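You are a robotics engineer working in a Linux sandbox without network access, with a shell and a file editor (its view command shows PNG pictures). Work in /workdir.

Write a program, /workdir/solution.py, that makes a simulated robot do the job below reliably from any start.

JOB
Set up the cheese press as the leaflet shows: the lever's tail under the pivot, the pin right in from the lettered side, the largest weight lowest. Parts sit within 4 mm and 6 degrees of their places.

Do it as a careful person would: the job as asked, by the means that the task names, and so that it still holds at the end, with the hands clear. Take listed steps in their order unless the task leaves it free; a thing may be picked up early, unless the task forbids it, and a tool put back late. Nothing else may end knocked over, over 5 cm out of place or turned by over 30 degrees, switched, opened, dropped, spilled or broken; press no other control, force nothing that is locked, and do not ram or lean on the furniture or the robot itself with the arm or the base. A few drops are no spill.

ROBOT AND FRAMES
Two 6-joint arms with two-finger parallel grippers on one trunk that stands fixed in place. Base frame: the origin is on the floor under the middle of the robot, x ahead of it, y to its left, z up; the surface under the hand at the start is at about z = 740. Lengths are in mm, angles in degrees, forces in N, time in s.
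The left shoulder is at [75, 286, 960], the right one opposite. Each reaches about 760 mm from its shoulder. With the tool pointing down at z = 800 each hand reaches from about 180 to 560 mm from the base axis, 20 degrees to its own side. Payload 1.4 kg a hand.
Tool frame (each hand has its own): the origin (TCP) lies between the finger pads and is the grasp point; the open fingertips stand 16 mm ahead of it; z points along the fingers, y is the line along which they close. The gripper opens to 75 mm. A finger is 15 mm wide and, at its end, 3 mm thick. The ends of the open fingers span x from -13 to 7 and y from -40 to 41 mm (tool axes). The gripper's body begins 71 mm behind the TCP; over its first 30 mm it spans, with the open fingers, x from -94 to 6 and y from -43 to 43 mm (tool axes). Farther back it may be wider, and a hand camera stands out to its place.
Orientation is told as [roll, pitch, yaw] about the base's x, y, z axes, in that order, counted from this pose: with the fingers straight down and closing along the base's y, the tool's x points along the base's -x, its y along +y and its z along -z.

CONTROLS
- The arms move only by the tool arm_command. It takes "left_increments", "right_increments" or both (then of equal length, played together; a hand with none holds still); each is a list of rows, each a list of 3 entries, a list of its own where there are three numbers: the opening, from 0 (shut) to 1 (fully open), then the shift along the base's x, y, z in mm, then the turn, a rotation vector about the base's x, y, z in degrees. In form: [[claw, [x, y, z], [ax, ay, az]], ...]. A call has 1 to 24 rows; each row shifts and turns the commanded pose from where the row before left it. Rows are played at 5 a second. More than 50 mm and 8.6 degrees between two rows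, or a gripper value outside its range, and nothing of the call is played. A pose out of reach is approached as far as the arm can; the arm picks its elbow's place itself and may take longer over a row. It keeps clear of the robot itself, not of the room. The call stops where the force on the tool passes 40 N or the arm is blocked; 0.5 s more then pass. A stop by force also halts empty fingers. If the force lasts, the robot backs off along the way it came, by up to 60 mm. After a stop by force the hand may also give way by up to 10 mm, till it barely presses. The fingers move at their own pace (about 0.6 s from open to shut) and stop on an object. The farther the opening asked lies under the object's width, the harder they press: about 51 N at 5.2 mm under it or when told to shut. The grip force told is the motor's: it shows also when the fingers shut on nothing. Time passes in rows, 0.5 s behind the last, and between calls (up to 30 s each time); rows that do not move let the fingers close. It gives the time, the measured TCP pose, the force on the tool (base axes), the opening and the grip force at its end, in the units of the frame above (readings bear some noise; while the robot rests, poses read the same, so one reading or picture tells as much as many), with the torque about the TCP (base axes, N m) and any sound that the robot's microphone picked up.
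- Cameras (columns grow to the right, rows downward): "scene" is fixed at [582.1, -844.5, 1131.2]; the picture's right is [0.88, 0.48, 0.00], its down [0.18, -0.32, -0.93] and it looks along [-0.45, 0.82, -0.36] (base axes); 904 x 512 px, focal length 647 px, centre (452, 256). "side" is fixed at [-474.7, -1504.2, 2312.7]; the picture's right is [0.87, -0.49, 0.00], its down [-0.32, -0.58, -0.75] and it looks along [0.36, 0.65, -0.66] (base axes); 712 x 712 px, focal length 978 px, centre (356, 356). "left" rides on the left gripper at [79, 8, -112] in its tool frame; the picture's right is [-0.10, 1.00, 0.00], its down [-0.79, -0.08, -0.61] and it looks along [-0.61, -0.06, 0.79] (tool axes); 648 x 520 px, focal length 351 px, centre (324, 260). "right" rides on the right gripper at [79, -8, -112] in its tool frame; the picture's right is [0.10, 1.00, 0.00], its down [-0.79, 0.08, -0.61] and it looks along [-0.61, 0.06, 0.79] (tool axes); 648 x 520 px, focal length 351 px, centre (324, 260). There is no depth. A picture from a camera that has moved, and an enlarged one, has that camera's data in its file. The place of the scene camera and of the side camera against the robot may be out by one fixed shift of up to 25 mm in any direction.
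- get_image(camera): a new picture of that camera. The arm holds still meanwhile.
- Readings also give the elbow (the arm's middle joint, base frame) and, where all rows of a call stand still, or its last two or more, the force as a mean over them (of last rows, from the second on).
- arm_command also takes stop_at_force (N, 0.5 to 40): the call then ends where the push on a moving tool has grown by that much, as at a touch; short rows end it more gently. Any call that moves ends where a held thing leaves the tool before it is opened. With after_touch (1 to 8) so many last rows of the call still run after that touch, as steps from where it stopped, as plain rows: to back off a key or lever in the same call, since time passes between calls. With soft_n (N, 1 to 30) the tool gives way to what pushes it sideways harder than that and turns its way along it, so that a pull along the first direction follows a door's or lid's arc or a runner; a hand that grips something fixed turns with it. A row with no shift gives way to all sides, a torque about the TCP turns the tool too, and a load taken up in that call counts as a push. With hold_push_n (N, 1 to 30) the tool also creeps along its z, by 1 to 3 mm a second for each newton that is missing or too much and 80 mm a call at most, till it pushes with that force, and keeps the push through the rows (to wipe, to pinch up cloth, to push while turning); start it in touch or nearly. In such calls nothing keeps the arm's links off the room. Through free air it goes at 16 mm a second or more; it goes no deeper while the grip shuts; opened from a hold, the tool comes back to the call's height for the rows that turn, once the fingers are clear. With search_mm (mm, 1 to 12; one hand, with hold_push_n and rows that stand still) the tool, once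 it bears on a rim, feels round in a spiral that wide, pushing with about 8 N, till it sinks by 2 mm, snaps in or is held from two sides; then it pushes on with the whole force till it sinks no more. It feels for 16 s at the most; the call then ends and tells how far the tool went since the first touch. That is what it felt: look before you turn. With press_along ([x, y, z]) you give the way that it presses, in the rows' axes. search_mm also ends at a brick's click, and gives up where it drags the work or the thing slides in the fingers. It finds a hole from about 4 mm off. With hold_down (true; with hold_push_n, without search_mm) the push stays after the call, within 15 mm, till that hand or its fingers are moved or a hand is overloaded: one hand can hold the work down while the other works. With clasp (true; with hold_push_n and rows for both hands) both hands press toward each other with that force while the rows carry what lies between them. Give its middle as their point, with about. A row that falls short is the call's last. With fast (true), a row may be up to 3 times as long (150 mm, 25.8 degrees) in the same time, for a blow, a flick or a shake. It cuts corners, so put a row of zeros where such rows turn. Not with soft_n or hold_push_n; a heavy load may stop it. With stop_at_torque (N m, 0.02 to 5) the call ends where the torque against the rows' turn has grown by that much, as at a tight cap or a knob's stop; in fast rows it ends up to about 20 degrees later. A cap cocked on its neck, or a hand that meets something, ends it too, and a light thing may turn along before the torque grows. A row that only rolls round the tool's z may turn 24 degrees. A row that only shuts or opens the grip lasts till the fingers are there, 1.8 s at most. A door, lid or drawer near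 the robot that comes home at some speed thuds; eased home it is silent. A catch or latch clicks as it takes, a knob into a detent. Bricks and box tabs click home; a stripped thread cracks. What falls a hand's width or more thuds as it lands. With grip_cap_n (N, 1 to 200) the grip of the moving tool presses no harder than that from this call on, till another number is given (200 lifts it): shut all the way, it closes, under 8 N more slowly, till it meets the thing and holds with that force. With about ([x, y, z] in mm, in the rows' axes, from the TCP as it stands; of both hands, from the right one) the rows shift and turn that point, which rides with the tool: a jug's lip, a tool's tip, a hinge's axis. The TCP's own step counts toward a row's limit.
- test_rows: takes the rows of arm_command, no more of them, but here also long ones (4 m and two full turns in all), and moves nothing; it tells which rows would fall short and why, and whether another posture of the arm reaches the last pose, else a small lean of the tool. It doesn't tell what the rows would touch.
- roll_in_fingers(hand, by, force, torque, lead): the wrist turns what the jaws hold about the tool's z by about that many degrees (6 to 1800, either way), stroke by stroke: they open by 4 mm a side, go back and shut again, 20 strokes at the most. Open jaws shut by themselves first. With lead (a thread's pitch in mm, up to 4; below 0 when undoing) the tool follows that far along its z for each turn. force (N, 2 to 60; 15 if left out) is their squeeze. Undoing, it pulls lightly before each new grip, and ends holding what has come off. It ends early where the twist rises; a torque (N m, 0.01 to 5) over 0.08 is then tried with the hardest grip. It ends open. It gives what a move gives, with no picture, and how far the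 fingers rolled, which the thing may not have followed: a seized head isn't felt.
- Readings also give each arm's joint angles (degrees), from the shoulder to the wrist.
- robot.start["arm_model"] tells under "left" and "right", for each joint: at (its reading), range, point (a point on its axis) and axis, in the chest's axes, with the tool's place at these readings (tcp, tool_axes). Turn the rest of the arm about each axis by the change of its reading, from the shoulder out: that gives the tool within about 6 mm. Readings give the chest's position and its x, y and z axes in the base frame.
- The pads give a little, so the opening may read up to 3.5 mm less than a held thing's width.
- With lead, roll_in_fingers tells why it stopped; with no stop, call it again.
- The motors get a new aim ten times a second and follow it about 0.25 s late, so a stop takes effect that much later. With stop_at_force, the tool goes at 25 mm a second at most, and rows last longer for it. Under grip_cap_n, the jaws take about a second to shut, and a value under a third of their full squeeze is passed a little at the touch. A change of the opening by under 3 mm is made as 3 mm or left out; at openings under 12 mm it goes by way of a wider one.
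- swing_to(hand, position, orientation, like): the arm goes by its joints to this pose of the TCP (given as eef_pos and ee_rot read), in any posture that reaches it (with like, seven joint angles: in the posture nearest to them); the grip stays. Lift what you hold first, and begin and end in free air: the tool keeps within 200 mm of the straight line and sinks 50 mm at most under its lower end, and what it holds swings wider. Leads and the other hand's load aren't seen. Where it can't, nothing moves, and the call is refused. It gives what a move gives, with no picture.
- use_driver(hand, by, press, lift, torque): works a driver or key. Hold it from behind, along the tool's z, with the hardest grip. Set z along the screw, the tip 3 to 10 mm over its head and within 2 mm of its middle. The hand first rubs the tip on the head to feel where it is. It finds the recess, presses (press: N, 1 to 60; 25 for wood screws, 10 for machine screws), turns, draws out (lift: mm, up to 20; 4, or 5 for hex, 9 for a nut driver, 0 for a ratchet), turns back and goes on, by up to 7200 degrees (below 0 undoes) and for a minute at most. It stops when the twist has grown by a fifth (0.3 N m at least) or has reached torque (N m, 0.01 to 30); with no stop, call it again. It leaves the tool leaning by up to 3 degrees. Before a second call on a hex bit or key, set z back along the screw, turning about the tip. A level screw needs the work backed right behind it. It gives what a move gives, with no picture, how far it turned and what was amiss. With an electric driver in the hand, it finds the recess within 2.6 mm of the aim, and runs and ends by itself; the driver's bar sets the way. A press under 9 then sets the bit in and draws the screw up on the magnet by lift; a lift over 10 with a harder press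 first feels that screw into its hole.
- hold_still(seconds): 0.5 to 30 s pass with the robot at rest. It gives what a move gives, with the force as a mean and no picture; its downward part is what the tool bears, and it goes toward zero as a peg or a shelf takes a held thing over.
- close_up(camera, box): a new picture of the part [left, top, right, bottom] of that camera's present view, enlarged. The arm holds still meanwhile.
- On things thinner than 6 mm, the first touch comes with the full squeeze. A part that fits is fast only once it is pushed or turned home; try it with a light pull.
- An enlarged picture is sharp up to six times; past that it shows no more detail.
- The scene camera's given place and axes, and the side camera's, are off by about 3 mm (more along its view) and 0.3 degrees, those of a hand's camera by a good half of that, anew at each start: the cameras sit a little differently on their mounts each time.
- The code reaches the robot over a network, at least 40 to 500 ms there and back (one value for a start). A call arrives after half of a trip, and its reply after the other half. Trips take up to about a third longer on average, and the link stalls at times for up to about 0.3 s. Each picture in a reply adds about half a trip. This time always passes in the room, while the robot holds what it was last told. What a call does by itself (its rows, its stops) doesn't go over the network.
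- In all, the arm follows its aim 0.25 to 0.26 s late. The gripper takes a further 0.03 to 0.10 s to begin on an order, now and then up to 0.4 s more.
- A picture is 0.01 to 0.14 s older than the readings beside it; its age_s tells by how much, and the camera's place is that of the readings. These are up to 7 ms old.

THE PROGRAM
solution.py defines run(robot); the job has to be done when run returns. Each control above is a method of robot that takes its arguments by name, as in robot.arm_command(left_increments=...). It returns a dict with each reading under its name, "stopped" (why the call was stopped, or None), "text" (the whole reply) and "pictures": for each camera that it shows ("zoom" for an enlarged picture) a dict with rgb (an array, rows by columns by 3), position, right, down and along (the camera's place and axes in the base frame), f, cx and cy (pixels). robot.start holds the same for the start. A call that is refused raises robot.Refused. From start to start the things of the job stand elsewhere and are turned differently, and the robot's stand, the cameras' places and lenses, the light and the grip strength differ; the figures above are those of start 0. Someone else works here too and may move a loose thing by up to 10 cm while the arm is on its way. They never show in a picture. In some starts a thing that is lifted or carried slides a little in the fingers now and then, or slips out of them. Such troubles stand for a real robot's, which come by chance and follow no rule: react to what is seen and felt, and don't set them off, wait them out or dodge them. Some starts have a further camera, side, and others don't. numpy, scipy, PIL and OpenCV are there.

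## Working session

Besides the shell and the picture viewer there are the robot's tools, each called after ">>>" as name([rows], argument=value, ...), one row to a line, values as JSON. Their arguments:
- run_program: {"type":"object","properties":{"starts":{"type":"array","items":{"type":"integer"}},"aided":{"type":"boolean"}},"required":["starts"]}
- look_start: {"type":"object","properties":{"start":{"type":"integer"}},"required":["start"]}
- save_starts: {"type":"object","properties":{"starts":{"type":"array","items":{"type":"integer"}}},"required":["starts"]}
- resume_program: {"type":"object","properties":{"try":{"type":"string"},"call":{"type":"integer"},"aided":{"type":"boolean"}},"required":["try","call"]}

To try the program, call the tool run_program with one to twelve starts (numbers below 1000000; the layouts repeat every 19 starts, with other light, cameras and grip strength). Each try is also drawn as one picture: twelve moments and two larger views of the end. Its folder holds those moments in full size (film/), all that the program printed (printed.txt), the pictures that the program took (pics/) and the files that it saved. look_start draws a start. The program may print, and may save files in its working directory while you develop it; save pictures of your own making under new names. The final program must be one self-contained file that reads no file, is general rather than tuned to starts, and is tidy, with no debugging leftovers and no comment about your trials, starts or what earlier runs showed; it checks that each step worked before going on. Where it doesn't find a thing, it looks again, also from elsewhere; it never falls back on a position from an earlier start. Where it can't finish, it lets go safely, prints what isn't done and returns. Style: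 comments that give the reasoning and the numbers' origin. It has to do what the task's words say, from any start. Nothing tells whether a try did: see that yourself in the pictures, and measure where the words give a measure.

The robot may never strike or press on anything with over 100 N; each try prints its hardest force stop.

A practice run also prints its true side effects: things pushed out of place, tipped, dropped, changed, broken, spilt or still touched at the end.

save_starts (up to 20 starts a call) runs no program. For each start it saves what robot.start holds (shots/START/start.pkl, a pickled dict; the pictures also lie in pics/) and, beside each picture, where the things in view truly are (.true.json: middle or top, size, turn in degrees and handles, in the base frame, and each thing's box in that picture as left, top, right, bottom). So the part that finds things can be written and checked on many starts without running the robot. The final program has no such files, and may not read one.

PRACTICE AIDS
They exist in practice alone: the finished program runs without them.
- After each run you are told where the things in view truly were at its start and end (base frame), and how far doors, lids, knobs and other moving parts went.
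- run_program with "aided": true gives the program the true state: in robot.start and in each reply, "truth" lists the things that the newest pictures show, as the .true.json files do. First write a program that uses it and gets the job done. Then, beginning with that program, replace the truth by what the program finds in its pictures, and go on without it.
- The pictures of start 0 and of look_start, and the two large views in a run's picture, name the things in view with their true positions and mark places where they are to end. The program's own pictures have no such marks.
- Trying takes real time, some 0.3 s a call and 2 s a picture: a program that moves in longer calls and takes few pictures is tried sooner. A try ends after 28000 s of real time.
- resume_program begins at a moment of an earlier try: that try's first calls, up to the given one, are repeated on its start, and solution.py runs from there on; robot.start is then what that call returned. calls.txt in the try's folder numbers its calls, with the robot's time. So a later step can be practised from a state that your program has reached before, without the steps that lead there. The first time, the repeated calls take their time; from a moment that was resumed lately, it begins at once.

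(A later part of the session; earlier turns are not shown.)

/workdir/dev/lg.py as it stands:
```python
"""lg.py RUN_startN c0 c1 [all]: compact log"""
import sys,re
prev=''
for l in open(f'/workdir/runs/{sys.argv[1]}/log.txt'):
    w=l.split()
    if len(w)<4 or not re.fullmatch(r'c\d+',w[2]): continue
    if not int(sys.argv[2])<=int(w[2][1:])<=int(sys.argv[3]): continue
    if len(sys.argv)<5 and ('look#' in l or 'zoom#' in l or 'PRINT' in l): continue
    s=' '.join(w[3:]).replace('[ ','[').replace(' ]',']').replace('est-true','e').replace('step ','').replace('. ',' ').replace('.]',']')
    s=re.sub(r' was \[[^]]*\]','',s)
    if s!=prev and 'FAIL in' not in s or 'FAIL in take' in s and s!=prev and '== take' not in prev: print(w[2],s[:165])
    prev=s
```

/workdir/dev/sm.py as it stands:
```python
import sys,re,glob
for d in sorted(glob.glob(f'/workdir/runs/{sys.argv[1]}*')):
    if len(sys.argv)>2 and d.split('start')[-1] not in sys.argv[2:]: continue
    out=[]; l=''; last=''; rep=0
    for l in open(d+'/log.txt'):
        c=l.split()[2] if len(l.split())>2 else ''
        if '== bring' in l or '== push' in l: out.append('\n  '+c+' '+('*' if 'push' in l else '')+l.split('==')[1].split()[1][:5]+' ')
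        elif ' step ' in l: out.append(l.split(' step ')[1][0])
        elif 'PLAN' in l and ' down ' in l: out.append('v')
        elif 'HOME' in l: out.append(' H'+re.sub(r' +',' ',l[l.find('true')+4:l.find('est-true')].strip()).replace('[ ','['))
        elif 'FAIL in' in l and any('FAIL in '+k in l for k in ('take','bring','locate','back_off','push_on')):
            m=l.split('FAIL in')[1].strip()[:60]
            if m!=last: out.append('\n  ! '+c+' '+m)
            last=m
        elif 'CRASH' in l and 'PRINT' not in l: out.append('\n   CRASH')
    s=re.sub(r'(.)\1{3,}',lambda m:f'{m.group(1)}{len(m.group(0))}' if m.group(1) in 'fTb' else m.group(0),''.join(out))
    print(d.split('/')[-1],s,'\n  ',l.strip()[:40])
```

```bash
cd /workdir; cat /tmp/t80?.log; cd dev; python3 sm.py 026 2>&1 | cut -c1-260 | head -120
```

```text
0 73s  small weight [-2.  -2.8  0.2] t32
1 76s  
10 80s  
12 91s  
13 62s  
14 91s  
15 108s  
16 76s  
17 75s  
2 86s  
4 82s  
7 56s  
22 66s  
24 68s  plate [ 3.   1.7 -1.7] t7; lever [ 5.   1.2 -1. ] t0
25 74s  
27 72s  
28 61s  
30 61s  
31 101s  
37 100s  large weight [-0.9 -4.8 -0.6] t1
100 101s  plate [ 2.5  1.  -1.6] t7
101 79s  
102 73s  
103 91s  
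104 83s  
105 55s  
106 92s  
107 93s  
108 91s  
109 64s  
110 130s  
111 91s  
3 79s  
5 115s  pan [ 3.6  1.7 -2.5] t0; plate [ 2.6  2.1 -2.4] t7; lever [ 4.5  1.  -1.1] t0
6 92s  
8 85s  
11 76s  
026_start209 
  c36 pan fffTT H[0. 1.6 22. ]
  c67 plate fffTT H[0.9 -0.4 26. ]
  c100 mold fffTTT H[0. 1.6 31. ]
  c132 follo f5T4 H[1. 0.6 76. ]
  c169 plung fffT5 H[1. 0.6 88. ]
  c219 lever f4
  ! c238 bring the lever has slid in the fingersbb
  c246 lever vfT
  c274 lever fffTTbffTTTbbb
  c326 lever vfT
  c351 *plung bbTT H[0. 1.6 88. ]
  c380 lever f4TTTfffT4f5TT
  c465 *lever bfT H[0.1 1.1 137. ]v
  c494 pin vfTTT
  c523 *lever bbfT
  c548 *lever bf5T
  c584 *lever bfT H[-0.1 -0.9 137. ]
  c611 pin fffT6 H[-1.2 -15.3 150. ]
  c665 *lever bbfT5 H[0. 0.1 137. ]
  c710 large fffT6 H[171.1 -0.3 161. ]
  c759 mediu fffT6 H[170.1 -0.3 174. ]
  c810 small fffTTT H[170.1 -1.3 188. ] 
   3717 1444.8 c842 END
026_start211 
  c33 pan fffTT H[-0. -0.3 22. ]
  c66 plate fffTT H[1. 0.7 26. ]
  c99 mold fffT4 H[1. 0.7 31. ]
  c132 follo fffT4 H[-0. 0.7 76. ]
  c167 plung f7T4 H[1. 0.7 88. ]v
  c222 lever vfT
  ! c254 back_off the right arm stopped short (stopped in row 13 (rig
  ! c273 back_off the right arm stopped short (stopped in row 10 (rig
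  c293 lever 
  ! c294 bring the right arm stopped short (stopped in row 5 (right h
  ! c300 take no hand can reach the lever and bring it on 
   2112 812.3 c321 END
026_start212 
  c37 pan f6TTT H[0.8 0.7 22. ]
  c73 plate f4TTT H[1.7 0.8 26. ]
  c108 mold f6T4 H[0.8 0.7 31. ]
  c150 follo fffT4 H[0.8 0.7 76. ]
  c186 plung f8T4 H[0.8 0.7 88. ]v
  c243 lever vfT
  c272 lever fffTTTffT5ffT H[3. 0.2 137. ]
  c343 pin fffT6 H[1.9 -17.2 150. ]
  c392 *lever bbf5T4 H[0.9 1. 137. ]
  c445 large fffT6 H[170.4 0.5 161. ]
  c494 mediu fffT6 H[170.4 0.5 174. ]
  c542 small fffTTT H[170.5 -0.5 188. ] 
   2894 1001.5 c573 END
026_start214 
  c34 pan f4TT H[-0. 0.1 22. ]
  c70 plate fffTT H[1. -0.9 26. ]
  c103 mold f4TTT H[1. 0.1 31. ]
  c137 follo f4T5 H[-0. 0.1 76. ]
  c176 plung f6T4 H[1. 0.1 88. ]
  c229 lever fffTTTfffT4f4TTT
  c313 *lever bfTTT
  c341 *lever bbfTTT
  c372 *lever bbfT5 H[4. -0.9 137. ]
  c412 *plung T4 H[2. -1.8 88. ]
  c440 *lever bbf4TT
  c477 *lever bbfT4
  c512 *lever bbfTT H[3. -1. 137.]
  c545 pin fffT6 H[0.5 -18.8 150. ]
  c597 *lever bbfTTT H[2. -2. 137.]
  c633 large fffT8 H[170. 0.1 161. ]
  c689 mediu fffT5 H[170. 0.1 174. ]
  c734 small f4TTT H[171. 0.1 188. ] 
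   3548 1424.5 c769 END
026_start215 
  c34 pan f4T6 H[-0.2 -1.4 22. ]
  c74 plate fffTT H[0.2 0.5 26. ]
  c105 mold f8T4 H[-2. -0.1 31. ]
  c148 follo fffT4 H[1. -0.7 76. ]
  c183 plung f4T9
  c246 *plung bbTTT H[1. -0.7 88. ]v
  ! c276 back_off the left arm stopped short (stopped in row 9 (left v
  c291 lever vfT
  c319 lever fffTTTfffT4fffT H[0.8 -0.1 137. ]v
  c394 pin vfT
  c424 pin fffT6 H[-1.6 -18.3 150. ]
  c478 large fffT7 H[171.2 -0.1 161. ]
  ! c530 back_off the right arm stopped short (stopped in row 10 (rig
  ! c541 back_off the right arm stopped short (stopped in row 12 (rig
  c552 mediu f4T5 H[171. -1.1 174. ]
  c600 small fffT4 H[172. -1.3 188. ] 
   3234 1258.5 c635 END
026_start217 
  c35 pan fffTT H[0.8 0.3 22. ]
  c67 plate fffTT H[0.8 0.3 26. ]
  c103 mold f4TTT H[1. 2.3 31. ]
  c136 follo fffT4 H[0.8 0.3 76. ]
  c171 plung fffT4 H[-0.2 0.4 88. ]
  c214 lever f4TTTfffT4ffT
  c289 *lever bffT H[1. -0. 137.]v
  c319 pin vfT
  c348 pin f5T6 H[0.2 -16.7 150. ]
  c411 large fffT6 H[171.5 0.4 161. ]
  c461 mediu fffT5 H[171.4 -0.6 174. ]
  c506 small fffTTT H[171.4 -0.6 188. ] 
   2670 905.6 c538 END
026_start218 
  c35 pan fffTT H[0.9 -1.4 22. ]
  c67 plate fffTT H[2. 0.5 26. ]
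  c100 mold f4TTT H[1. 1.6 31. ]
  c134 follo f5T4 H[0.9 -0.4 76. ]
  c170 plung f4T4 H[1.9 -0.5 88. ]
  c215 lever f5T4f6T4ffT H[3. 0.9 137. ]v
  c306 pin vfT
  c329 pin fffT6 H[2.4 -17.5 150. ]
  c384 large fffT7 H[171.1 -0.3 161. ]
  c434 mediu fffT5 H[171.1 -0.3 174. ]
  c481 small fffTTT H[171.2 0.7 188. ] 
   2633 915.4 c511 END
026_start219 
  c33 pan fffTT H[1.7 -0.8 22. ]
  c62 plate fffTTT H[-0.2 -0.6 26. ]
  c95 mold f4T4 H[2.8 0.1 31. ]
```

```bash
cd /workdir/dev; python3 sm.py 026 219 220 221 224 227 2>&1 | cut -c1-160 | grep -v "^  c[0-9]* \(pan\|plate\|mold\|follo\)"; grep -h STOP ../runs/026_start*/log.txt | cut -c1-420; grep -c STOP ../runs/02[345]_start*/log.txt | grep -v ":0"
```

```text
026_start219 
  c170 plung f4T4 H[0.8 -0.7 88. ]
  c218 lever fffT4fffT4f4T H[1.9 -1.1 137. ]
  c299 pin fffT6 H[1.5 -17.8 150. ]
  c353 large fffT8 H[172.6 1.3 161. ]
  c413 mediu f5T5 H[172.4 -0.7 174. ]
  c467 small fffTTT H[172.3 -1.7 188. ] 
   2446 810.3 c500 END
026_start220 
  c185 plung f4T4 H[-0. -0.3 88. ]v
  c230 lever vfTTT
  c269 lever f5TTbbffTTbfffTTbffT4fffT4ffT H[2.1 1.1 137. ]
  c403 *plung T5
  c435 *plung T5 H[-0. -0.3 88. ]
  c466 *lever bf5TT H[2. 0.1 137. ]v
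  c508 pin vfTT
  c537 pin f4T7 H[-1.4 -17.2 150. ]
  c593 *lever bf4T H[3. -0.1 137. ]
  c627 large fffT6 H[170.1 1.8 161. ]
  c675 mediu fffT5 H[171.1 0.8 174. ]
  c722 small f4TTT H[171.1 0.8 188. ] 
   3339 1241.9 c756 END
026_start221 
  ! c111 bring the right arm stopped short (stopped in row 7 (right h
  c206 plung fffT4 H[0. 1.6 88. ]v
  c255 lever vfT
  c285 lever f4TTTf4T4fT H[0.9 -1. 137. ]
  c361 *plung T H[-0.1 -0.4 88. ]
  c385 pin f4T6 H[-0.1 -17.4 150. ]
  c446 large f7T6 H[171.3 1.7 161. ]
  c510 mediu f4T5 H[171.3 1.7 174. ]
  ! c562 back_off the right arm stopped short (stopped in row 10 (rig
  c573 small f5TTT H[171.1 -0.3 188. ] 
   2713 1046.8 c610 END
026_start224 
  c199 plung f7T5 H[0. 1. 88.]v
  c259 lever vffT
  c290 lever f4TTTf4T4fT
  c364 *lever bffT H[0. -1. 137.]
  c394 pin fffT7 H[0. -17. 150.]
  c452 large fffT9 H[171. 2. 161.]
  c512 mediu f5T8 H[171. 2. 174.]
  c571 small f4TTT H[171. 0. 188.] 
   2820 959.8 c605 END
026_start227 
  c174 plung f4T5 H[-0.8 0.2 88. ]
  c223 lever fffTTTf4T4ffT H[-0.2 0.8 137. ]v
  c299 pin vfTT
  c334 pin f4T6 H[-0.1 -16.7 150. ]
  c392 large fffT6 H[170.3 2.9 161. ]
  c439 mediu fffT6 H[169.7 0.8 174. ]
  c488 small fffTTT H[171.6 1.1 188. ] 
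   3026 1182.5 c520 END
1765 626.0 c254 STOP stopped in row 13 (right hand): the held thing left the tool; the commanded pose is now the measured one [('left_eef_pos', [260.0, 436.3, 1001.9]), ('left_wrist_force', [0.8, 0.2, -0.4]), ('right_eef_pos', [407.9, 185.4, 823.7]), ('right_wrist_force', [0.6, 0.5, -0.8])]
1862 682.8 c273 STOP stopped in row 10 (right hand): the held thing left the tool; the commanded pose is now the measured one [('left_eef_pos', [259.9, 436.2, 1002.0]), ('left_wrist_force', [0.4, 0.2, 0.1]), ('right_eef_pos', [403.2, 184.5, 815.9]), ('right_wrist_force', [0.6, 0.8, -2.5])]
1974 745.0 c294 STOP stopped in row 5 (right hand): the held thing left the tool; the commanded pose is now the measured one [('left_eef_pos', [259.9, 436.2, 1002.0]), ('left_wrist_force', [-0.2, -0.4, -0.3]), ('right_eef_pos', [408.6, 189.6, 917.0]), ('right_wrist_force', [-0.8, -0.9, -1.0])]
1805 549.8 c276 STOP stopped in row 9 (left hand): the held thing left the tool; the commanded pose is now the measured one [('left_eef_pos', [429.4, 455.2, 802.7]), ('left_wrist_force', [0.5, 0.7, -2.6]), ('right_eef_pos', [256.5, -439.1, 1001.4]), ('right_wrist_force', [0.0, -0.9, -0.1])]
2854 1052.7 c530 STOP stopped in row 10 (right hand): the held thing left the tool; the commanded pose is now the measured one [('left_eef_pos', [261.7, 435.5, 1003.5]), ('left_wrist_force', [0.5, 0.7, -0.7]), ('right_eef_pos', [509.5, -321.8, 802.3]), ('right_wrist_force', [0.8, 0.6, -1.2])]
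2887 1081.0 c541 STOP stopped in row 12 (right hand): the held thing left the tool; the commanded pose is now the measured one [('left_eef_pos', [261.8, 435.6, 1003.5]), ('left_wrist_force', [0.0, -0.4, -1.3]), ('right_eef_pos', [503.2, -322.4, 809.5]), ('right_wrist_force', [0.7, 1.2, -0.9])]
 872 233.6 c111 STOP stopped in row 7 (right hand): the held thing left the tool; the commanded pose is now the measured one [('left_eef_pos', [262.2, 433.1, 1004.5]), ('left_wrist_force', [-0.2, 0.1, 0.2]), ('right_eef_pos', [354.3, -212.1, 915.4]), ('right_wrist_force', [0.1, -0.5, -0.2])]
2543 974.4 c562 STOP stopped in row 10 (right hand): the held thing left the tool; the commanded pose is now the measured one [('left_eef_pos', [260.2, 426.4, 998.6]), ('left_wrist_force', [-0.4, -0.5, -0.7]), ('right_eef_pos', [611.9, -311.4, 803.0]), ('right_wrist_force', [1.1, -0.4, -0.6])]
../runs/023_start14/log.txt:2
../runs/023_start15/log.txt:1
```

```bash
cd /workdir/dev; python3 lg.py 026_start211 165 321 all | cut -c1-230 | grep -v "look#\|zoom#" ; cat ../src/i_arm.py
```

```text
c165 grip 0 -> 33.7
c167 == bring plunger
c167 PLAN plunger right cost 0.0 home pad [-0.6 0.1 57.1] lean 43
c176 f miss [-2.1 3.4 0.1 0.5 0.9 -0.1] ex 0.1 lead [3.4 2 0.1] true [1.9 -2.3 123] e [1 -0.3 0.6] F [2.1, -0.7, 1.8]
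c179 f miss [0.5 1.1 2 0.2 0.4 -0.3] ex -1.9 lead [4 1.2 2] true [-0 -0.3 121] e [0.3 -0.1 0.7] F [4.1, 1.3, 1.6]
c182 f miss [0.7 0.9 -0.8 0.2 0.5 -0.3] ex -0.8 lead [0.6 -0.5 1.2] true [-0 -0.3 119] e [0 0.1 0.5] F [1.0, 0.7, 0.5]
c183 glanced true [-0 -0.3 119] e [-0 0 0.5]
c186 f miss [1.3 0.2 -1.6 -0 0.1 -0.3] ex 0.5 lead [-0.1 -1.1 -0.4] true [-1 0.8 116] e [0.3 -0.2 0.8] F [1.0, 0.0, 0.5]
c189 f miss [1.3 0.3 0.6 0 0 -0.4] ex 0.6 lead [0.2 -2 0.2] true [-1 0.8 114] e [0.2 -0.4 0.6] F [1.4, 0.4, 1.7]
c192 f miss [0.8 0.3 1.2 -0.1 0.2 -0.5] ex 0.1 lead [0.4 -2.5 0.8] true [-0 0.7 113] e [-0.3 -0.3 1] F [-0.4, 0.6, 0.9]
c195 f miss [-0 0.4 6.1 0.1 0.1 -0.5] ex -0.3 lead [0.7 -2.2 5.7] true [1 -0.3 108] e [-0.5 0.6 1.1] F [6.1, 2.4, 0.6]
c198 T miss [0.3 0.3 -0.3 0.1 0 -0.4] ex -2.1 lead [0.4 -0.1 4.2] true [1 -0.3 106] e [-0.3 0 1] F [1.3, 0.5, -1.1]
c201 T miss [-0.3 0.1 -1.1 -0 -0.1 -0.3] ex -1.3 lead [0.4 0.2 3.1] true [2 -0.3 101] e [-0.7 0.2 0.5] F [5.8, 2.8, 0.6]
c204 T miss [0.5 -1 -2.3 -0.3 -0.4 -0.3] ex -0.1 lead [-0.7 -0.4 0.8] true [1 0.7 96] e [-0.5 0.3 0.4] F [1.7, 0.2, 0.7]
c207 T miss [0.3 0.1 -0.7 -0.4 -0.5 -0.2] ex -1.0 lead [-0.4 -0.6 0.1] true [1 0.7 88] e [-0.8 -0.3 0.4] F [2.8, 1.3, 1.6]
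c208 grip 46 -> 45.6
c208 LEFT plunger true [1 0.7 88] e [-0.8 -0.3 0.4]
c211 glanced true [1 0.7 88] e [0.2 -0.2 0.6]
c211 HOME plunger true [1 0.7 88] e [0.2 -0.2 0.6] turn [0.1 -0.1 0.3]
c211 == take lever
c211 PLAN lever left cost 9.1 down [457.3 259.8 750] pad [40 0 16.8] lean -0
c220 grip 0 -> 15.3
c222 == bring lever
c222 PLAN lever left cost 8.9 down [457.4 259.8 750] pad [40.8 -0.1 17.1] lean -0
c231 f miss [-0.5 0.9 0.6 -0.1 -0.1 -0.4] ex -2.1 lead [0.5 0.1 0.6] true [-260 -39.7 14] e [-1.1 -1.3 0.3] F [-0.2, 0.0, 0.3]
c234 T miss [-0.7 1.3 -1 0 -0.1 -0.3] ex -1.0 lead [1.2 -0 -0.3] true [-260 -39.7 10] e [-1.1 -1.8 -0.1] F [-3.4, 1.4, 5.2]
c235 grip 28 -> 28.2
c235 LEFT lever true [-260 -39.7 10] e [-1.1 -1.8 -0.1]
c238 glanced true [-260 -39.7 10] e [-0.2 -2 -0.2]
c238 == take lever
c238 PLAN lever right cost 1.8 home pad [85 0 19.8] lean 37
c253 grip 0 -> 15.5
c254 STOP stopped in row 13 (right hand): the held thing left the tool; the commanded pose is now the measured one [('left_eef_pos', [260.0, 436.3, 1001.9]), ('left_wrist
c254 PRINT lever: the right arm stopped short (stopped in row 13 (right hand): the held thing left the tool; the commanded pose is now the measured one)
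c255 == locate lever
c256 find lever False [452.5 254.4 750]
c260 find lever True (array([452.6, 253.8, 751.3]), 'tilt 0') [452.5 254.4 750]
c260 == take lever
c260 PLAN lever right cost 2.7 home pad [85 0 19.8] lean 37
c272 grip 0 -> 15.5
c273 STOP stopped in row 10 (right hand): the held thing left the tool; the commanded pose is now the measured one [('left_eef_pos', [259.9, 436.2, 1002.0]), ('left_wrist
c273 PRINT lever: the right arm stopped short (stopped in row 10 (right hand): the held thing left the tool; the commanded pose is now the measured one)
c274 == locate lever
c275 find lever False [451.5 252.4 750]
c279 find lever True (array([451.4, 253.6, 750.2]), 'tilt 0') [451.5 252.4 750]
c279 == take lever
c279 PLAN lever right cost 2.7 home pad [85 0 19.8] lean 37
c291 grip 0 -> 15.5
c293 == bring lever
c293 PLAN lever right cost 0.0 home pad [82.5 -0.1 20.8] lean 37
c294 STOP stopped in row 5 (right hand): the held thing left the tool; the commanded pose is now the measured one [('left_eef_pos', [259.9, 436.2, 1002.0]), ('left_wrist_
c294 PRINT lever: the right arm stopped short (stopped in row 5 (right hand): the held thing left the tool; the commanded pose is now the measured one)
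c295 == locate lever
c296 find lever False [480.8 226.1 721]
c300 find lever True (array([452.4, 249.2, 758]), 'tilt 88') [480.8 226.1 721]
c300 == take lever
c300 FAIL in take no hand can reach the lever and bring it on
c300 PRINT lever: no hand can reach the lever and bring it on
c303 glanced true [-227.8 -15.5 -19] e [-23.8 -29.2 36.9]
c303 == take lever
c303 FAIL in take no hand can reach the lever and bring it on
c303 PRINT lever: no hand can reach the lever and bring it on
c306 glanced true [-227.8 -15.5 -19] e [-23.9 -29.2 36.9]
c306 == take lever
c306 FAIL in take no hand can reach the lever and bring it on
c306 PRINT lever: no hand can reach the lever and bring it on
c309 glanced true [-227.8 -15.5 -19] e [-23.8 -29.2 36.9]
c309 == take lever
c309 FAIL in take no hand can reach the lever and bring it on
c309 PRINT lever: no hand can reach the lever and bring it on
c312 glanced true [-227.8 -15.5 -19] e [-23.8 -29.2 36.9]
c312 == take lever
c312 FAIL in take no hand can reach the lever and bring it on
c312 PRINT lever: no hand can reach the lever and bring it on
c315 glanced true [-227.8 -15.5 -19] e [-23.7 -29.2 36.9]
c315 == take lever
c315 FAIL in take no hand can reach the lever and bring it on
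c315 PRINT lever: no hand can reach the lever and bring it on
c315 PRINT Giving up: the lever would not go to its place
c318 glanced true [-227.8 -15.5 -19] e [-23.7 -29.2 36.9]
c321 glanced true [1 0.7 31] e [1.2 0.4 0.2]
c321 FINAL pan true [-0 -0.3 22] e [0.4 0.1 -0.3]
c321 FINAL plate true [1 -0.3 26] e [0.9 0.3 -0.1]
c321 FINAL mold true [1 0.7 31] e [1.2 0.4 0.2]
c321 FINAL follower true [1 0.7 76] e [1.2 0.4 0.5]
c321 FINAL plunger true [1 0.7 88] e [1.4 0.1 0.8]
c321 UNDONE ['lever', 'pin', 'large weight', 'medium weight', 'small weight']
c321 PRINT Not done: lever, pin, large weight, medium weight, small weight
c321 END
# ------------------------------------------------------------------------------------------ motion

class Arm:
    """Moves one arm.

    The tool rests some millimetres off its aim and strays by about half a millimetre with each move.
    So every move is a change from the present readings, and a fine one is repeated until it is good.
    """
    QUICK, GENTLE = 34.0, 6.0   # greatest steps of a row, in mm; 5.5 mm count as a degree, as in a row's limits

    def __init__(self, robot, world, hand):
        self.robot, self.world, self.hand = robot, world, hand
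        self.opening = 75.0     # what the fingers are told
        self.gripped = 0.0      # what they read when they took hold of a part
        self.force = ORIGIN     # on the tool, as last read

    def gap(self):
        return self.world.posture[self.hand][1]

    def holds(self):
        """Whether the fingers still stand about as far apart as when they took hold."""
        return self.gap() > 0.8 * self.gripped - 1.5

    def send(self, steps, **options):
        rows = [[self.opening / 75, step[:3].tolist(), step[3:].tolist()] for step in np.array(steps)]
        try:
            reply = self.robot.arm_command(**{self.hand + '_increments': rows}, **options)
        except self.robot.Refused as refusal:
            raise Failure(f'the {self.hand} arm refuses to move ({refusal})')
        short = any('out of reach' in key for key in reply)
        if short:
            self.recall(reply)
        self.world.assume(self.world.posture_of(reply))
        self.force = np.array(reply[self.hand + '_wrist_force'])
        if short or reply['stopped']:
            raise Failure(f"the {self.hand} arm stopped short ({reply['stopped'] or 'out of reach'})")
        if not self.holds():
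            raise Failure(f'the {self.hand} hand has lost its hold')

    def recall(self, reply):
        """Bring an aim that is out of reach back to the tool; otherwise each later call would end at its first row."""
        place, turn, joints = (list(reply[self.hand + key]) for key in ('_eef_pos', '_ee_rot', '_joint angles'))
        try:
            reply.update(self.robot.swing_to(hand=self.hand, position=place, orientation=turn, like=joints))
        except self.robot.Refused as refusal:
            print(f'The {self.hand} arm stays at its limit: {refusal}')

    def follow(self, legs, pace):
        """Go along lines of joint readings, easing in and out of each, and let the arm come to rest."""
        def steps_of(joints):
            tools = self.world.chains[self.hand].tool(joints)
            return np.array([difference(a, b) for a, b in zip(tools, tools[1:])])

        calls = [[]]
        for leg in legs:
            steps = steps_of(leg)
            rows = np.pi / 2 * len(steps) * max(norm(steps[:, :3]).max(), 5.5 * norm(steps[:, 3:]).max()) / pace
            pieces = int(rows // 19) + 1    # a call has 24 rows at the most
            eased = (1 - np.cos(np.linspace(0, np.pi, int(rows / pieces) + 3))) / 2
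            for piece in range(pieces if rows > 0.01 else 0):
                shares = (piece + eased) / pieces * len(steps)
                if len(calls[-1]) + len(eased) > 22:
                    calls.append([])
                calls[-1].extend(steps_of(np.transpose([np.interp(shares, range(len(leg)), joint) for joint in leg.T])))
        calls[-1].extend(np.zeros((2, 6)))
        for steps in calls:
            self.send(steps)

    def travel(self, way):
        self.follow([np.linspace(a, b, 5) for a, b in zip(way, way[1:])], self.QUICK)

    def glide(self, tool):
        """Move the tool gently in a straight line, as far as the joints allow."""
        chain = self.world.chains[self.hand]
        line = np.array([between(self.world.pose(self.hand), tool, share) for share in np.linspace(0, 1, 7)])
        self.follow([self.world.joints_for(self.hand, line)[0].clip(chain.low + 1, chain.high - 1)], self.GENTLE)

    def lower(self):
        """Go straight down until what is held touches something."""
        with suppress(Failure):
            self.send([np.r_[-15 * Z, ORIGIN]] * 24, stop_at_force=10)

    def grip(self, opening):
        """Move the fingers; gives the opening that they come to."""
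        self.opening, self.gripped = opening, 0.0
        self.send(np.zeros((4, 6)))
        return self.gap()
```

```bash
cd /workdir; cat src/g_press.py
```

```text
# --------------------------------------------------------------------------- grips and places of the parts

ORDER = ('pan', 'plate', 'mold', 'follower', 'plunger', 'lever', 'pin', *WEIGHTS)     # the leaflet's steps
# The stack on the press's axis: what a part sits in, the height of its foot over the table, how deep it
# goes in, and the gap round it.
STACK = {'pan': ('base', 22, 9, 1.0), 'plate': ('pan', 26.5, 14, 1.5), 'mold': ('plate', 31.6, 15.5, 1.3),
         'follower': ('mold', 76.4, 23.5, 1.0), 'plunger': ('follower', 88.7, 24, 0.5)}
PIVOT = np.array([-83.0, 0, 0])     # under the pivot, in the base's axes
AXIS = np.array([1.0, 0, 0])        # the stack is kept a little away from the post, to which the lever pushes it
HOLE = np.array([0, 0, 62.0])       # the middle of the plunger's holes, in its axes
PIN_HEIGHT = STACK['plunger'][1] + HOLE[2]
PAD = np.array([-2.0, 0, 9])        # the middle of the finger pads, in the tool's axes
TIPS = np.array([[5.3, 0, 15.8], [-5.6, 0, 15.8]])
EYE = np.array([79, 0, -112])       # about where the hand's camera rides, from the task
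HOVER = 48.0                        # from so far the fingertips clear the top of any part by 10 mm

SUPPORTS = {**{name: STACK[name][0] for name in STACK}, 'lever': 'plunger', 'pin': 'plunger', **dict.fromkeys(WEIGHTS, 'lever')}

Grip = namedtuple('Grip', 'pose width cost firm')   # the tool's pose in the part's axes; firm enough to fit it by?


def pinches(place, closing, width, cost=0.0, leans=(-25, -15, 0, 12, 22, 30, 37, 43, 48, 55), firm=True):
    """Grips whose fingertips come down to a place: either way round, and leaning more or less to reach far."""
    grips = []
    for y in (closing, -closing):
        for lean in leans:
            axes = np.transpose([np.cross(y, -Z), y, -Z]) @ rot(-lean * Y)
            depth = ((TIPS - PAD) @ axes[2]).min()
            grips.append(Grip(frame(place - depth * Z - axes @ PAD, axes), width, cost + (lean / 40) ** 2, firm))
    return grips


def sighted(name, grips, height):
    """The grips, with a cost where the camera comes so near the part, or so low, that it sees it badly."""
    eyes = np.array([apply(grip.pose, EYE) for grip in grips])
    lacks = np.c_[55 - SHAPES[name].distance(eyes), height - eyes[:, 2]].clip(0)
    return [grip._replace(cost=grip.cost + lack @ lack / 15 ** 2) for grip, lack in zip(grips, lacks)]


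# Wide parts are taken by their wall.  The lever balances near x = 55, and the pin must be held far back
# on its head if the fingers are not to meet the plunger first.  Past 37 degrees its head hides its shank.
GRIPS = {'pan': pinches([0, 60.6, 6.5], Y, 3.2), 'plate': pinches([0, 49.5, 10], Y, 3),
         'mold': pinches([0, 44.85, 52], Y, 3.7), 'follower': pinches([0, 0, 18], Y, 40),
         'plunger': pinches([0, 0, 48], Y, 34) + pinches([0, 0, 40], X, 28, 0.7),
         'lever': [grip for x in range(40, 116, 15)
                   for grip in sighted('lever', pinches([x, 0, 10], Y, 16, ((x - 55) / 35) ** 2), 45)],
         'pin': [grip._replace(firm=abs(grip.pose[2, 0]) < np.sin(np.radians(38))) for x in (-11, -13, -15, -17)
                 for grip in sighted('pin', pinches([x, 0, -6], Y, 20.8, ((x + 11) / 7) ** 2), 72)],
         **{name: pinches([0, 0, 2.5], Y, 2 * radius) for name, radius in WEIGHTS.items()}}
# A part that has fallen over is taken with the hand leaning one way, and stands once it leans the other way.
# The lever then has only its spike to offer.
RIGHTING = (-55, -48, -42, 62, 70)
GRIPS['mold'] += pinches([0, 44.85, 52], Y, 3.7, 0, RIGHTING)
GRIPS['plunger'] += pinches([0, 0, 48], Y, 34, 0, RIGHTING) + pinches([0, 0, 40], X, 28, 0.7, RIGHTING)
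GRIPS['lever'] += pinches([SPIKE, 0, 42], X, 8, 4, (55, *RIGHTING), False)
# Poses of the tool, in the base's axes, from which its camera looks across the pin at the pin's head.
VANTAGES = pinches([0, -17, PIN_HEIGHT + 65], Y, 20) + pinches([0, -17, PIN_HEIGHT + 65], X, 20, 1, (-15, 0, 12, 22))


def opening_to_take(width):
    return min(75, width + 18)


def opening_to_leave(width):
    """A finger outside the plate's wall has only 4 mm of room in the pan."""
    return min(75, width + (6 if width < 10 else 12))


def backed(tools, distance):
    """Tool poses drawn back from a grip: upwards, as far as the plane between the fingers allows."""
    y, z = tools[..., :3, 1], tools[..., :3, 2]
    tools = tools.copy()
    tools[..., :3, 3] += distance * unit(Z - y * y[..., 2:] - 0.05 * z)
    return tools


def likenesses(name):
    """Turns after which a part looks the same."""
    if name == 'pin':
        return hinge(np.zeros(3), X, np.arange(0, 360, 60))
    return spin(np.arange(0, 360, 15 if name in ROUND else 180 if name == 'plunger' else 360))


def liberties(name):
    """Turns that do not matter once a part is in its place, and what each costs."""
    if name == 'pin':
        rolls = np.arange(-45, 46, 15)
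        return hinge(np.zeros(3), X, rolls), abs(rolls) / 15
    return likenesses(name), np.zeros(len(likenesses(name)))


# A part passes its stops in turn, moving against `out`.  It leaves one when its leading point is within the
# slack along each of the stop's axes.  At a tight stop it may be in touch, and must not be pushed for long.
Stop = namedtuple('Stop', 'pose point out slack tight')
LOOSE = 4.0     # slack in a direction in which the part is guided anyway


def approach(seat, depth, gap, point=ORIGIN, out=Z):
    """Stops on a straight way to the mouth of a hole of this depth, with this gap across.

    The steps shrink towards the mouth, which gives the arm's error time to die down.
    """
    gate = 0.55 + 0.4 * np.asarray(gap)
    return [Stop(seat @ frame((depth + distance) * out), point, out, np.where(out, along, gate + more), False)
            for distance, more, along in ((20, 7, 8), (11, 2.5, 3), (6, 1, 2.5), (2.5, 0, 1.6))]


def entry(seat, depth, point=ORIGIN, out=Z):
    """Stops within the hole, so close that a jam brings no more than some 20 N; the last lies 1 mm too deep."""
    return [Stop(seat @ frame(distance * out), point, out, np.where(out, 2.4, LOOSE), True)
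            for distance in spaced(depth - 6, -1, 9)]


def drawn(place, target, most):
    """The place moved towards a target, by so much at the most."""
    return place + unit(target - place) * min(norm(target - place), most)


def route_stack(world, name):
    """A part goes in on the axis of the one below.  Then it is drawn to the press's, or the gaps would add up."""
    below, height, depth, gap = STACK[name]
    place = world.relative(below, 'base')[0][:3, 3] * [1, 1, 0]
    mouth, inside, seat = (world.pose('base') @ frame(drawn(place, AXIS, most) + Z * height)
                           for most in (0.2 * gap, 2.5, np.inf))
    last = Stop(seat @ frame(-Z), HOLE * (name == 'plunger'), Z, np.array([1.3, 1.3, 2.4]), True)
    return [*approach(mouth, depth, gap), *entry(inside, depth)[:-1], last]


def spike_seat(world, name):
    """The collar is 26 high, and each weight 14."""
    return world.pose('lever') @ frame([SPIKE, 0, 26 + 14 * list(WEIGHTS).index(name)])


def route_weight(world, name):
    """Once it is on the spike, a weight draws the lever, and with it the whole stack, to the middle of the press."""
    seat, depth = spike_seat(world, name), 48 - 14 * list(WEIGHTS).index(name)
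    pull = apply(inv(seat) @ world.pose('base'), AXIS + [SPIKE, 0, PIN_HEIGHT + 62 - depth]) * [1, 1, 0]
    stops = entry(seat @ frame(Z + drawn(ORIGIN, pull, 2.5)), depth - 1)
    if name == 'large weight':
        stops[-2] = stops[-2]._replace(slack=np.array([1.3, 1.3, 2.4]))
    return approach(seat, depth, 2.0) + stops


def fork_of(world):
    """The middle of the plunger's holes as a pose in the base's axes, with x pointing away from the post."""
    plunger = world.relative('plunger', 'base')[0]
    return plunger @ frame(HOLE, 180 * (plunger[0, 0] < 0) * Z)


def trapped(world, name):
    """Whether a part can no longer be lifted out: the lever holds the plunger down, and the pin holds the lever."""
    return world.parent.get({'plunger': 'lever', 'lever': 'pin'}.get(name)) == 'plunger'


def swung(place):
    """The pose of the lever's hole at this place, with the tail in its slot."""
    return frame(place, angle_about(Z, X, place - PIVOT) * Z)


def route_lever(world, name):
    """The lever drops into the fork with its tail short of the post, and draws the fork to the middle of the press.

    Raised by 7 mm and dipping by 7 degrees, it then slides under the pivot with over 4 mm to spare above and
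    below, so it does not drag the plunger along.  At last it levels out with the holes in line.
    A pinned plunger only tilts at first, so the lever has to go past the middle to draw the follower there.
    """
    fork = fork_of(world)
    place = 0.7 * AXIS[0] if trapped(world, name) else np.clip(fork[0, 3], -0.3, 2.6)     # the slot ends at -1
    level = frame([place, 0, PIN_HEIGHT])

    def lever(hole, shift, dip):
        return world.pose('base') @ hole @ frame(shift, -dip * Y) @ frame(-12 * Z)

    above = lever(frame(fork[:3, 3], yaw_of(fork) * Z), [35, 0, 11], 0)
    sinking = [entry(between(above, lever(level, [35, 0, 11], 0), share), 15, -35 * X)[index]
               for index, share in enumerate((0.2, 0.6, 1))]
    sinking[-1] = sinking[-1]._replace(slack=np.array([LOOSE, 1.0, 2.4]))
    slot, tail, middle = lever(level, [3, 0, 7], 7), np.array([-97, 0, 12]), np.array([70, 0, 12])
    past = np.clip(1.5 * (AXIS - world.relative('follower', 'base')[0][:3, 3]), [-1, -2, 0], [3.5, 2, 0])
    past = level @ swung(past * trapped(world, name))
    return [*approach(above, 15, [8, 0.7, 0], -35 * X), *sinking,
            *approach(slot, 24, [0, 1, 4], tail, X)[2:], *entry(slot, 24, tail, X),
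            Stop(lever(past, 2.5 * Z, 2), middle, Z, np.array([0.8, 1.2, 2.0]), False),
            Stop(lever(level, -Z, 0), middle, Z, np.array([1.1, 1.3, 2.4]), True)]


def route_pin(world, name):
    """The pin is aimed at the plunger's hole.

    Inside, the light plunger follows the pin wherever that strays, so the aim then lies half way to where
    the lever's hole is when all stands level.  The head only just meets the fork, which would give way.
    """
    fork, tip = fork_of(world), 42 * X
    place = np.array([np.clip(world.relative('lever', 'base')[0][0, 3], -0.5, 2), fork[1, 3], PIN_HEIGHT])
    mouth, seat = (world.pose('base') @ between(fork, swung(place), share) @ frame(-17 * Y, 90 * Z) for share in (0.2, 0.5))
    last = Stop(seat @ frame(X), tip, -X, np.array([2.6, LOOSE, LOOSE]), True)
    return [*approach(mouth, 42, 1.5, tip, -X), *entry(seat, 42, tip, -X)[:-1], last]


def route_home(world, name, turn=UPRIGHT):
    """The stops by which a part goes to its place as the press stands now, turned by one of its liberties."""
    route = {'lever': route_lever, 'pin': route_pin}.get(name, route_stack if name in STACK else route_weight)
    return [stop._replace(pose=stop.pose @ turn) for stop in route(world, name)]


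def turn_now(world, name):
    """The liberty that is nearest to the way in which a part is turned at present."""
    turns = liberties(name)[0]
    return turns[norm(rotvec(inv(route_home(world, name)[-1].pose @ turns) @ world.pose(name))).argmin()]


def route_down(spot):
    """The stops by which a part is put down in the open."""
    return [Stop(raised(spot, height), ORIGIN, Z, np.array([8, 8, slack]), height < 0)
            for height, slack in ((25, 8), (5, 3), (-1, 2.0))]


def fault(world, name):
    """How far a part is from its place; under 1, it is well within the 4 mm and 6 degrees that the job allows.

    The pin's taper finds the lever's hole from 3 mm off, so lever and plunger must be nearer along the lever.
    Across it, the spike strays 1.7 times as far as the middle of the lever.  A pinned lever answers for the
    stack too, which nothing else can move any more.
    """
    stop = route_home(world, name)[-1]
    seat = stop.pose @ frame((stop.slack @ abs(stop.out) - 1.3) * stop.out)
    if name in WEIGHTS:
        seat = spike_seat(world, name)
    pose = inv(seat) @ world.pose(name)
    allowed = {'plunger': (1.9, 3, 3), 'lever': (1.7, 1.8, 4), 'pin': (1.8, 3.3, 3.3)}.get(name, (3.3, 3.3, 3))
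    shift = (apply(pose, stop.point) - stop.point) / allowed
    axes = [2] if name in ROUND else [0] if name == 'pin' else [0, 2]
    turn = np.degrees(np.arccos(min(1, *abs(pose[axes, axes]))))
    stack = 1.45 * fault(world, 'follower') if name == 'lever' and trapped(world, name) else 0
    return max(norm(shift[:2]), abs(shift[2]), turn / 4.5, stack)
```

```bash
cd /workdir; cat src/h_planner.py; cat dev/t68.py | head -30
```

```text
# ---------------------------------------------------------------------------------------- planning

# A part goes home, turned by `pose`, or it is put down at `pose` to be taken again in another grip.
Plan = namedtuple('Plan', 'cost hand grip likeness home pose')


class Planner:
    """Chooses hands, grips and ways.  A cost of 1 is a slight drawback; one of 4 is near the limit."""
    REGRIP = 7.0    # the cost of putting a part down on the way
    WIDE = 20.0     # room wanted in passing: the arm's error, and the corners that it cuts

    def __init__(self, world):
        self.world, self.fixtures = world, [(TRUNK, world.chest)]
        self.random = np.random.default_rng(0)

    def obstacles(self, skip):
        return self.fixtures + [(SHAPES[name], self.world.pose(name)) for name in self.world.things() if name != skip]

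    @staticmethod
    def gaps(balls, obstacles):
        """Room round each ball (..., 4), told up to 30 mm."""
        centres, radii = balls[..., :3].reshape(-1, 3), balls[..., 3].ravel()
        gaps = np.minimum(centres[:, 2] - TABLE - radii, 30)
        for shape, pose in obstacles:
            near = norm(centres - apply(pose, shape.middle)) < shape.radius + radii + 30
            if near.any():
                gaps[near] = np.minimum(gaps[near], shape.distance(apply(inv(pose), centres[near])) - radii[near])
        return gaps.reshape(balls.shape[:-1])

    def body(self, hand, joints, carried):
        """The arm's balls, with those that its tool carries, at these joint readings."""
        world, chain = self.world, self.world.chains[hand]
        true = world.bent(hand, joints)
        balls = np.concatenate([chain.balls(true), np.broadcast_to(carried, true.shape[:-1] + carried.shape)], -2)
        balls[..., -len(carried):, :3] = apply(chain.tool(true), carried[:, :3])
        balls[..., :3] = apply(world.mean[hand + ' root'], balls[..., :3])
        return balls

    def strain(self, hand, tools):
        """The cost of holding the tool at these poses, for the joints' limits and the arm's reach."""
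        joints, spare = self.world.joints_for(hand, tools)
        freedom = self.world.chains[hand].freedom(joints)
        cost = ((15 - freedom).clip(0) / 7) ** 2 + ((35 - spare).clip(0) / 16) ** 2
        return np.where((freedom < 2.5) | (spare < 4), np.inf, cost), joints

    def handling(self, hand, name, routes, grips, opening):
        """The cost of each route (r, s, 4, 4) of a part in each grip, with the move to or from its last pose."""
        costs, obstacles = np.full((len(routes), len(grips)), np.inf), self.obstacles(name)
        for index, grip in enumerate(grips):
            tools = routes @ grip.pose
            strain, joints = self.strain(hand, np.concatenate([tools, backed(tools[:, -1:], HOVER)], 1))
            able = np.isfinite(strain).all(1)
            if able.any():
                carried = hand_balls(opening(grip.width), HANDS[hand])
                if opening is opening_to_leave:
                    shut = hand_balls(grip.width, HANDS[hand])
                    carried = np.vstack([carried, shut[shut[:, 2] > -40]])
                # The camera has to see past the beam, which is drawn too large.
                sight = np.linspace(EYE, TIPS[0], 8)
                carried = np.vstack([carried, np.insert(sight, 3, -15, -1)])
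                balls = self.body(hand, joints[able], carried)
                gaps = self.gaps(balls, obstacles)
                if opening is opening_to_take:
                    own = SHAPES[name].distance(apply(grip.pose, carried[:, :3])) - carried[:, 3]
                    gaps[..., -len(own):] = np.minimum(gaps[..., -len(own):], own + 5)
                # The fingertips are steered by sight; the farther a part is from them, the more room it needs.
                far = norm(balls[0, 0, :, :3] - apply(tools[able][0, 0], TIPS[0]))
                wanted, least = np.minimum(0.15 * far - 1, self.WIDE), np.minimum(0.04 * far - 2, 5)
                lack = ((wanted - gaps) / (wanted - least)).max((1, 2)).clip(0)
                costs[able, index] = np.where(lack > 1, np.inf, 4 * lack ** 2 + strain[able].max(1))
        return costs

    def spots(self, name):
        """Poses in which a part can stand firmly on the boards or on the table between them."""
        world, shape = self.world, SHAPES[name]
        covered = np.vstack([apply(world.pose(floor), SHAPES[floor].skin) for floor in FLOORS if floor in world.mean])
        low, high = covered.min(0) + 25, covered.max(0) - 25
        places = np.stack(np.meshgrid(spaced(low[0], high[0], 35), spaced(low[1], high[1], 35), 0), -1).reshape(-1, 3)
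        places[:, 2] = world.floor(places)
        level = world.floor(places[:, None] + circle(min(shape.radius, 45), 0, 15)) == places[:, 2:]
        rests = spin(np.arange(0, 360, 20)) @ frame(-np.r_[shape.middle[:2], shape.skin[:, 2].min()])
        poses = np.array([frame(place) @ rest for place in places[level.all(1)] for rest in rests])
        # Raised by 15 mm, a part is still within 12 mm of any block that it would stand on or touch.
        skin = apply(poses, thinned(shape.skin, 120)) + 15 * Z
        bounds = ConvexHull(covered[:, :2]).equations
        within = (skin[..., :2] @ bounds[:, :2].T + bounds[:, 2]).max((1, 2)) < -5
        return poses[within & (self.gaps(np.insert(skin, 3, 0, -1), self.obstacles(name)).min(1) > 12)]

    def choose(self, name, holder=None, home=True, whim=0):
        """The best way on for a part that lies about, or that a hand holds in a grip (hand, grip).

        With a whim, costs are changed by chance, so that what has failed is not simply repeated.
        """
        world, grips, like = self.world, GRIPS[name], likenesses(name)
        starts = {}     # for each hand: grips, their costs at the start, and the likenesses that give those
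        if holder:
            starts[holder[0]] = [holder[1]], np.zeros(1), like[:1]
        for hand in () if holder else HANDS:
            costs = self.handling(hand, name, (world.pose(name) @ like)[:, None], grips, opening_to_take)
            costs += whim * self.random.random(costs.shape) + whim * self.random.random(len(grips))
            starts[hand] = grips, costs.min(0) + [grip.cost for grip in grips], like[costs.argmin(0)]

        def best(routes, extras, poses, home):
            plans = [Plan(np.inf, *[None] * 5)]
            for hand, (grips, costs, likes) in starts.items():
                able = np.flatnonzero(np.isfinite(costs) & [grip.firm or not home for grip in grips])
                totals = self.handling(hand, name, routes, [grips[i] for i in able], opening_to_leave)
                totals += costs[able] + extras[:, None]
                if totals.size:
                    route, grip = np.unravel_index(totals.argmin(), totals.shape)
                    plans.append(Plan(totals.min(), hand, grips[able[grip]], likes[able[grip]], home, poses[route]))
            return min(plans, key=lambda plan: plan.cost)

        plans = []
        if home:
            turns, extras = liberties(name)
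            routes = thinned(np.array([stop.pose for stop in route_home(world, name)]), 4) @ turns[:, None]
            plans.append(best(routes, extras, turns, True))
        if not home or plans[0].cost > self.REGRIP:
            spots = self.spots(name)[:, None]
            onward = np.full(len(spots), np.inf if home else 0)
            for hand in HANDS if home else ():
                ends = (self.handling(hand, name, routes, grips, opening_to_leave) + extras[:, None]).min(0)
                able = np.flatnonzero(np.isfinite(ends) & [grip.firm for grip in grips])
                again = self.handling(hand, name, spots, [grips[i] for i in able], opening_to_take)
                totals = again + ends[able] + [grips[i].cost for i in able]
                onward = np.minimum(onward, totals.min(1, initial=np.inf))
            spots, onward = spots[np.isfinite(onward)], onward[np.isfinite(onward)]
            way = norm(spots[:, 0, :3, 3] - world.pose(name)[:3, 3]) / 1000
            plans.append(best(spots, onward + way + self.REGRIP, spots[:, 0], False))
        plan = min(plans, key=lambda plan: plan.cost)
        if not np.isfinite(plan.cost):
            raise Failure(f'no hand can reach the {name} and bring it on')
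        return plan

    def vantage(self, busy):
        """A hand, rather the busy one, and a pose of its tool from which to look across the pin; None without one."""
        base = self.world.pose('base')
        options = [(cost + grip.cost + (hand != busy), hand, base @ grip.pose) for hand in HANDS
                   for cost, grip in zip(self.handling(hand, 'base', base[None, None], VANTAGES, opening_to_take)[0], VANTAGES)]
        cost, *choice = min(options, key=lambda option: option[0])
        return choice if np.isfinite(cost) else None

    def way(self, hand, tool, opening, load=None):
        """Joint readings by way of which the tool comes to a pose: the lowest clear ones, or the least tight."""
        world, chain = self.world, self.world.chains[hand]
        other = next(name for name in HANDS if name != hand)
        parked = self.body(other, world.posture[other][0], hand_balls(75, HANDS[other]))
        trunk, *obstacles = self.obstacles(load) + [(Balls(parked), frame())]
        carried = np.vstack([hand_balls(width, HANDS[hand]) for width in {opening, round(world.posture[hand][1])}])
        if load:
            skin = apply(world.relative(load, hand)[0], thinned(SHAPES[load].skin, 150))
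            carried = np.vstack([carried, np.insert(skin, 3, 0, -1)])
        tools = np.array([world.pose(hand), tool])

        def gaps(balls):
            """The load, made of balls without a radius, need not keep the guard's distance from the trunk."""
            return np.minimum(self.gaps(balls, obstacles), self.gaps(balls, [trunk]) + 20 * (balls[..., 3] == 0))

        def lifted(pose, pull, height):
            """Joint readings for the pose at a height, leaning outwards if it is hard to reach there."""
            pose = frame([pull, 0, height - pose[2, 3]]) @ pose
            leans = np.arange(0, 41, 5)
            axis = unit(np.cross(pose[:3, 3] - chain.points[0], Z))
            strain, joints = self.strain(hand, hinge(pose[:3, 3], axis, leans) @ pose)
            return joints[(strain + (leans / 20) ** 2).argmin()] if np.isfinite(strain).any() else None

        def lack(way):
            """How much room is missing at the tightest place.  Near either end a ball needs no more than it has there."""
            joints = np.vstack([np.linspace(a, b, 2 + int(abs(b - a).max() / 2)) for a, b in zip(way, way[1:])])
            balls = self.body(hand, joints, carried)
            wanted = (end_gaps[:, None] - 2 + 0.3 * (norm(balls[..., :3] - end_balls[:, None, :, :3]) - 40).clip(0)).min(0)
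            return (np.minimum(wanted, self.WIDE) - gaps(balls)).max()

        def ways():
            """Straight there, then over ever greater heights, then with the best corners so far moved at random."""
            yield ends
            top = tools[:, 2, 3].max()
            for pull in (0, -50, 50):
                for height in np.arange(top, max(top + 70, 1040), 22):
                    ups = [lifted(pose, pull, height) for pose in tools]
                    if all(up is not None for up in ups):
                        yield np.array([ends[0], *ups, ends[1]])
            for tries in range(300):
                if least < 2 + tries / 30:
                    return
                way = best.copy() if len(best) > 2 else np.linspace(*ends, 4)
                way[1 + tries % 2] += self.random.normal(size=6) * self.random.choice([2, 4, 8])
                if np.isfinite(self.strain(hand, world.flange(hand, way[1:-1].clip(chain.low, chain.high)))[0]).all():
                    yield way

        ends = np.array([world.posture[hand][0], world.joints_for(hand, tool)[0].clip(chain.low + 2, chain.high - 2)])
        end_balls = self.body(hand, ends, carried)
        end_gaps, best, least = gaps(end_balls), None, np.inf
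        for way in ways():
            missing = lack(way)
            if missing < least - 0.5:
                best, least = way, missing
            if least < 1:
                break
        if least > 0.75 * self.WIDE:
            raise Failure(f'the {hand} arm has no clear way')
        return best


"""t68.py part RUN... : end costs of every grip for putting the part home"""
from dv import *
np.set_printoptions(suppress=True,precision=1,linewidth=200)
def world_before(run,name):
    R=records(run); S=[r for r in R if r[0]=='state']; prev=ORDER[ORDER.index(name)-1]
    st=[r for r in S if r[2]['parent'].get(prev)==SUPPORTS[prev] and r[2]['parent'].get(name) is None]
    w=World(R[0][1]); vars(w).update(copy.deepcopy(st[0][2])); p=Planner(w); p.fixtures+=[(s,S[0][2]['mean'][n]) for n,s in RESTS.items()]
    return w,p
if __name__=='__main__':
  name=sys.argv[1].replace('_',' ')
  for run in sys.argv[2:]:
    w,p=world_before(run,name); turns,extras=liberties(name); grips=[g for g in GRIPS[name] if g.firm]
    routes=thinned(np.array([s.pose for s in route_home(w,name)]),4)@turns[:,None]
    print(run,w.pose('base')[:2,3],round(yaw_of(w.pose('base'))))
    for hand in HANDS:
        c=(p.handling(hand,name,routes,grips,opening_to_leave)+extras[:,None]).min(0); out=[]
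        for i in np.argsort(c+[g.cost for g in grips])[:14]:
            g=grips[i]; cam=apply(g.pose,w.mean[hand+' camera'][:3,3]); pad=apply(g.pose,PAD)
            if np.isfinite(c[i]): out.append('%s%.0f/%.0f:%.1f+%.1f'%('+' if g.pose[0,0]>0 else '-',pad[0],np.degrees(np.arcsin(-g.pose[2,0])),c[i],g.cost))
        print('  ',hand[0],' '.join(out))
```

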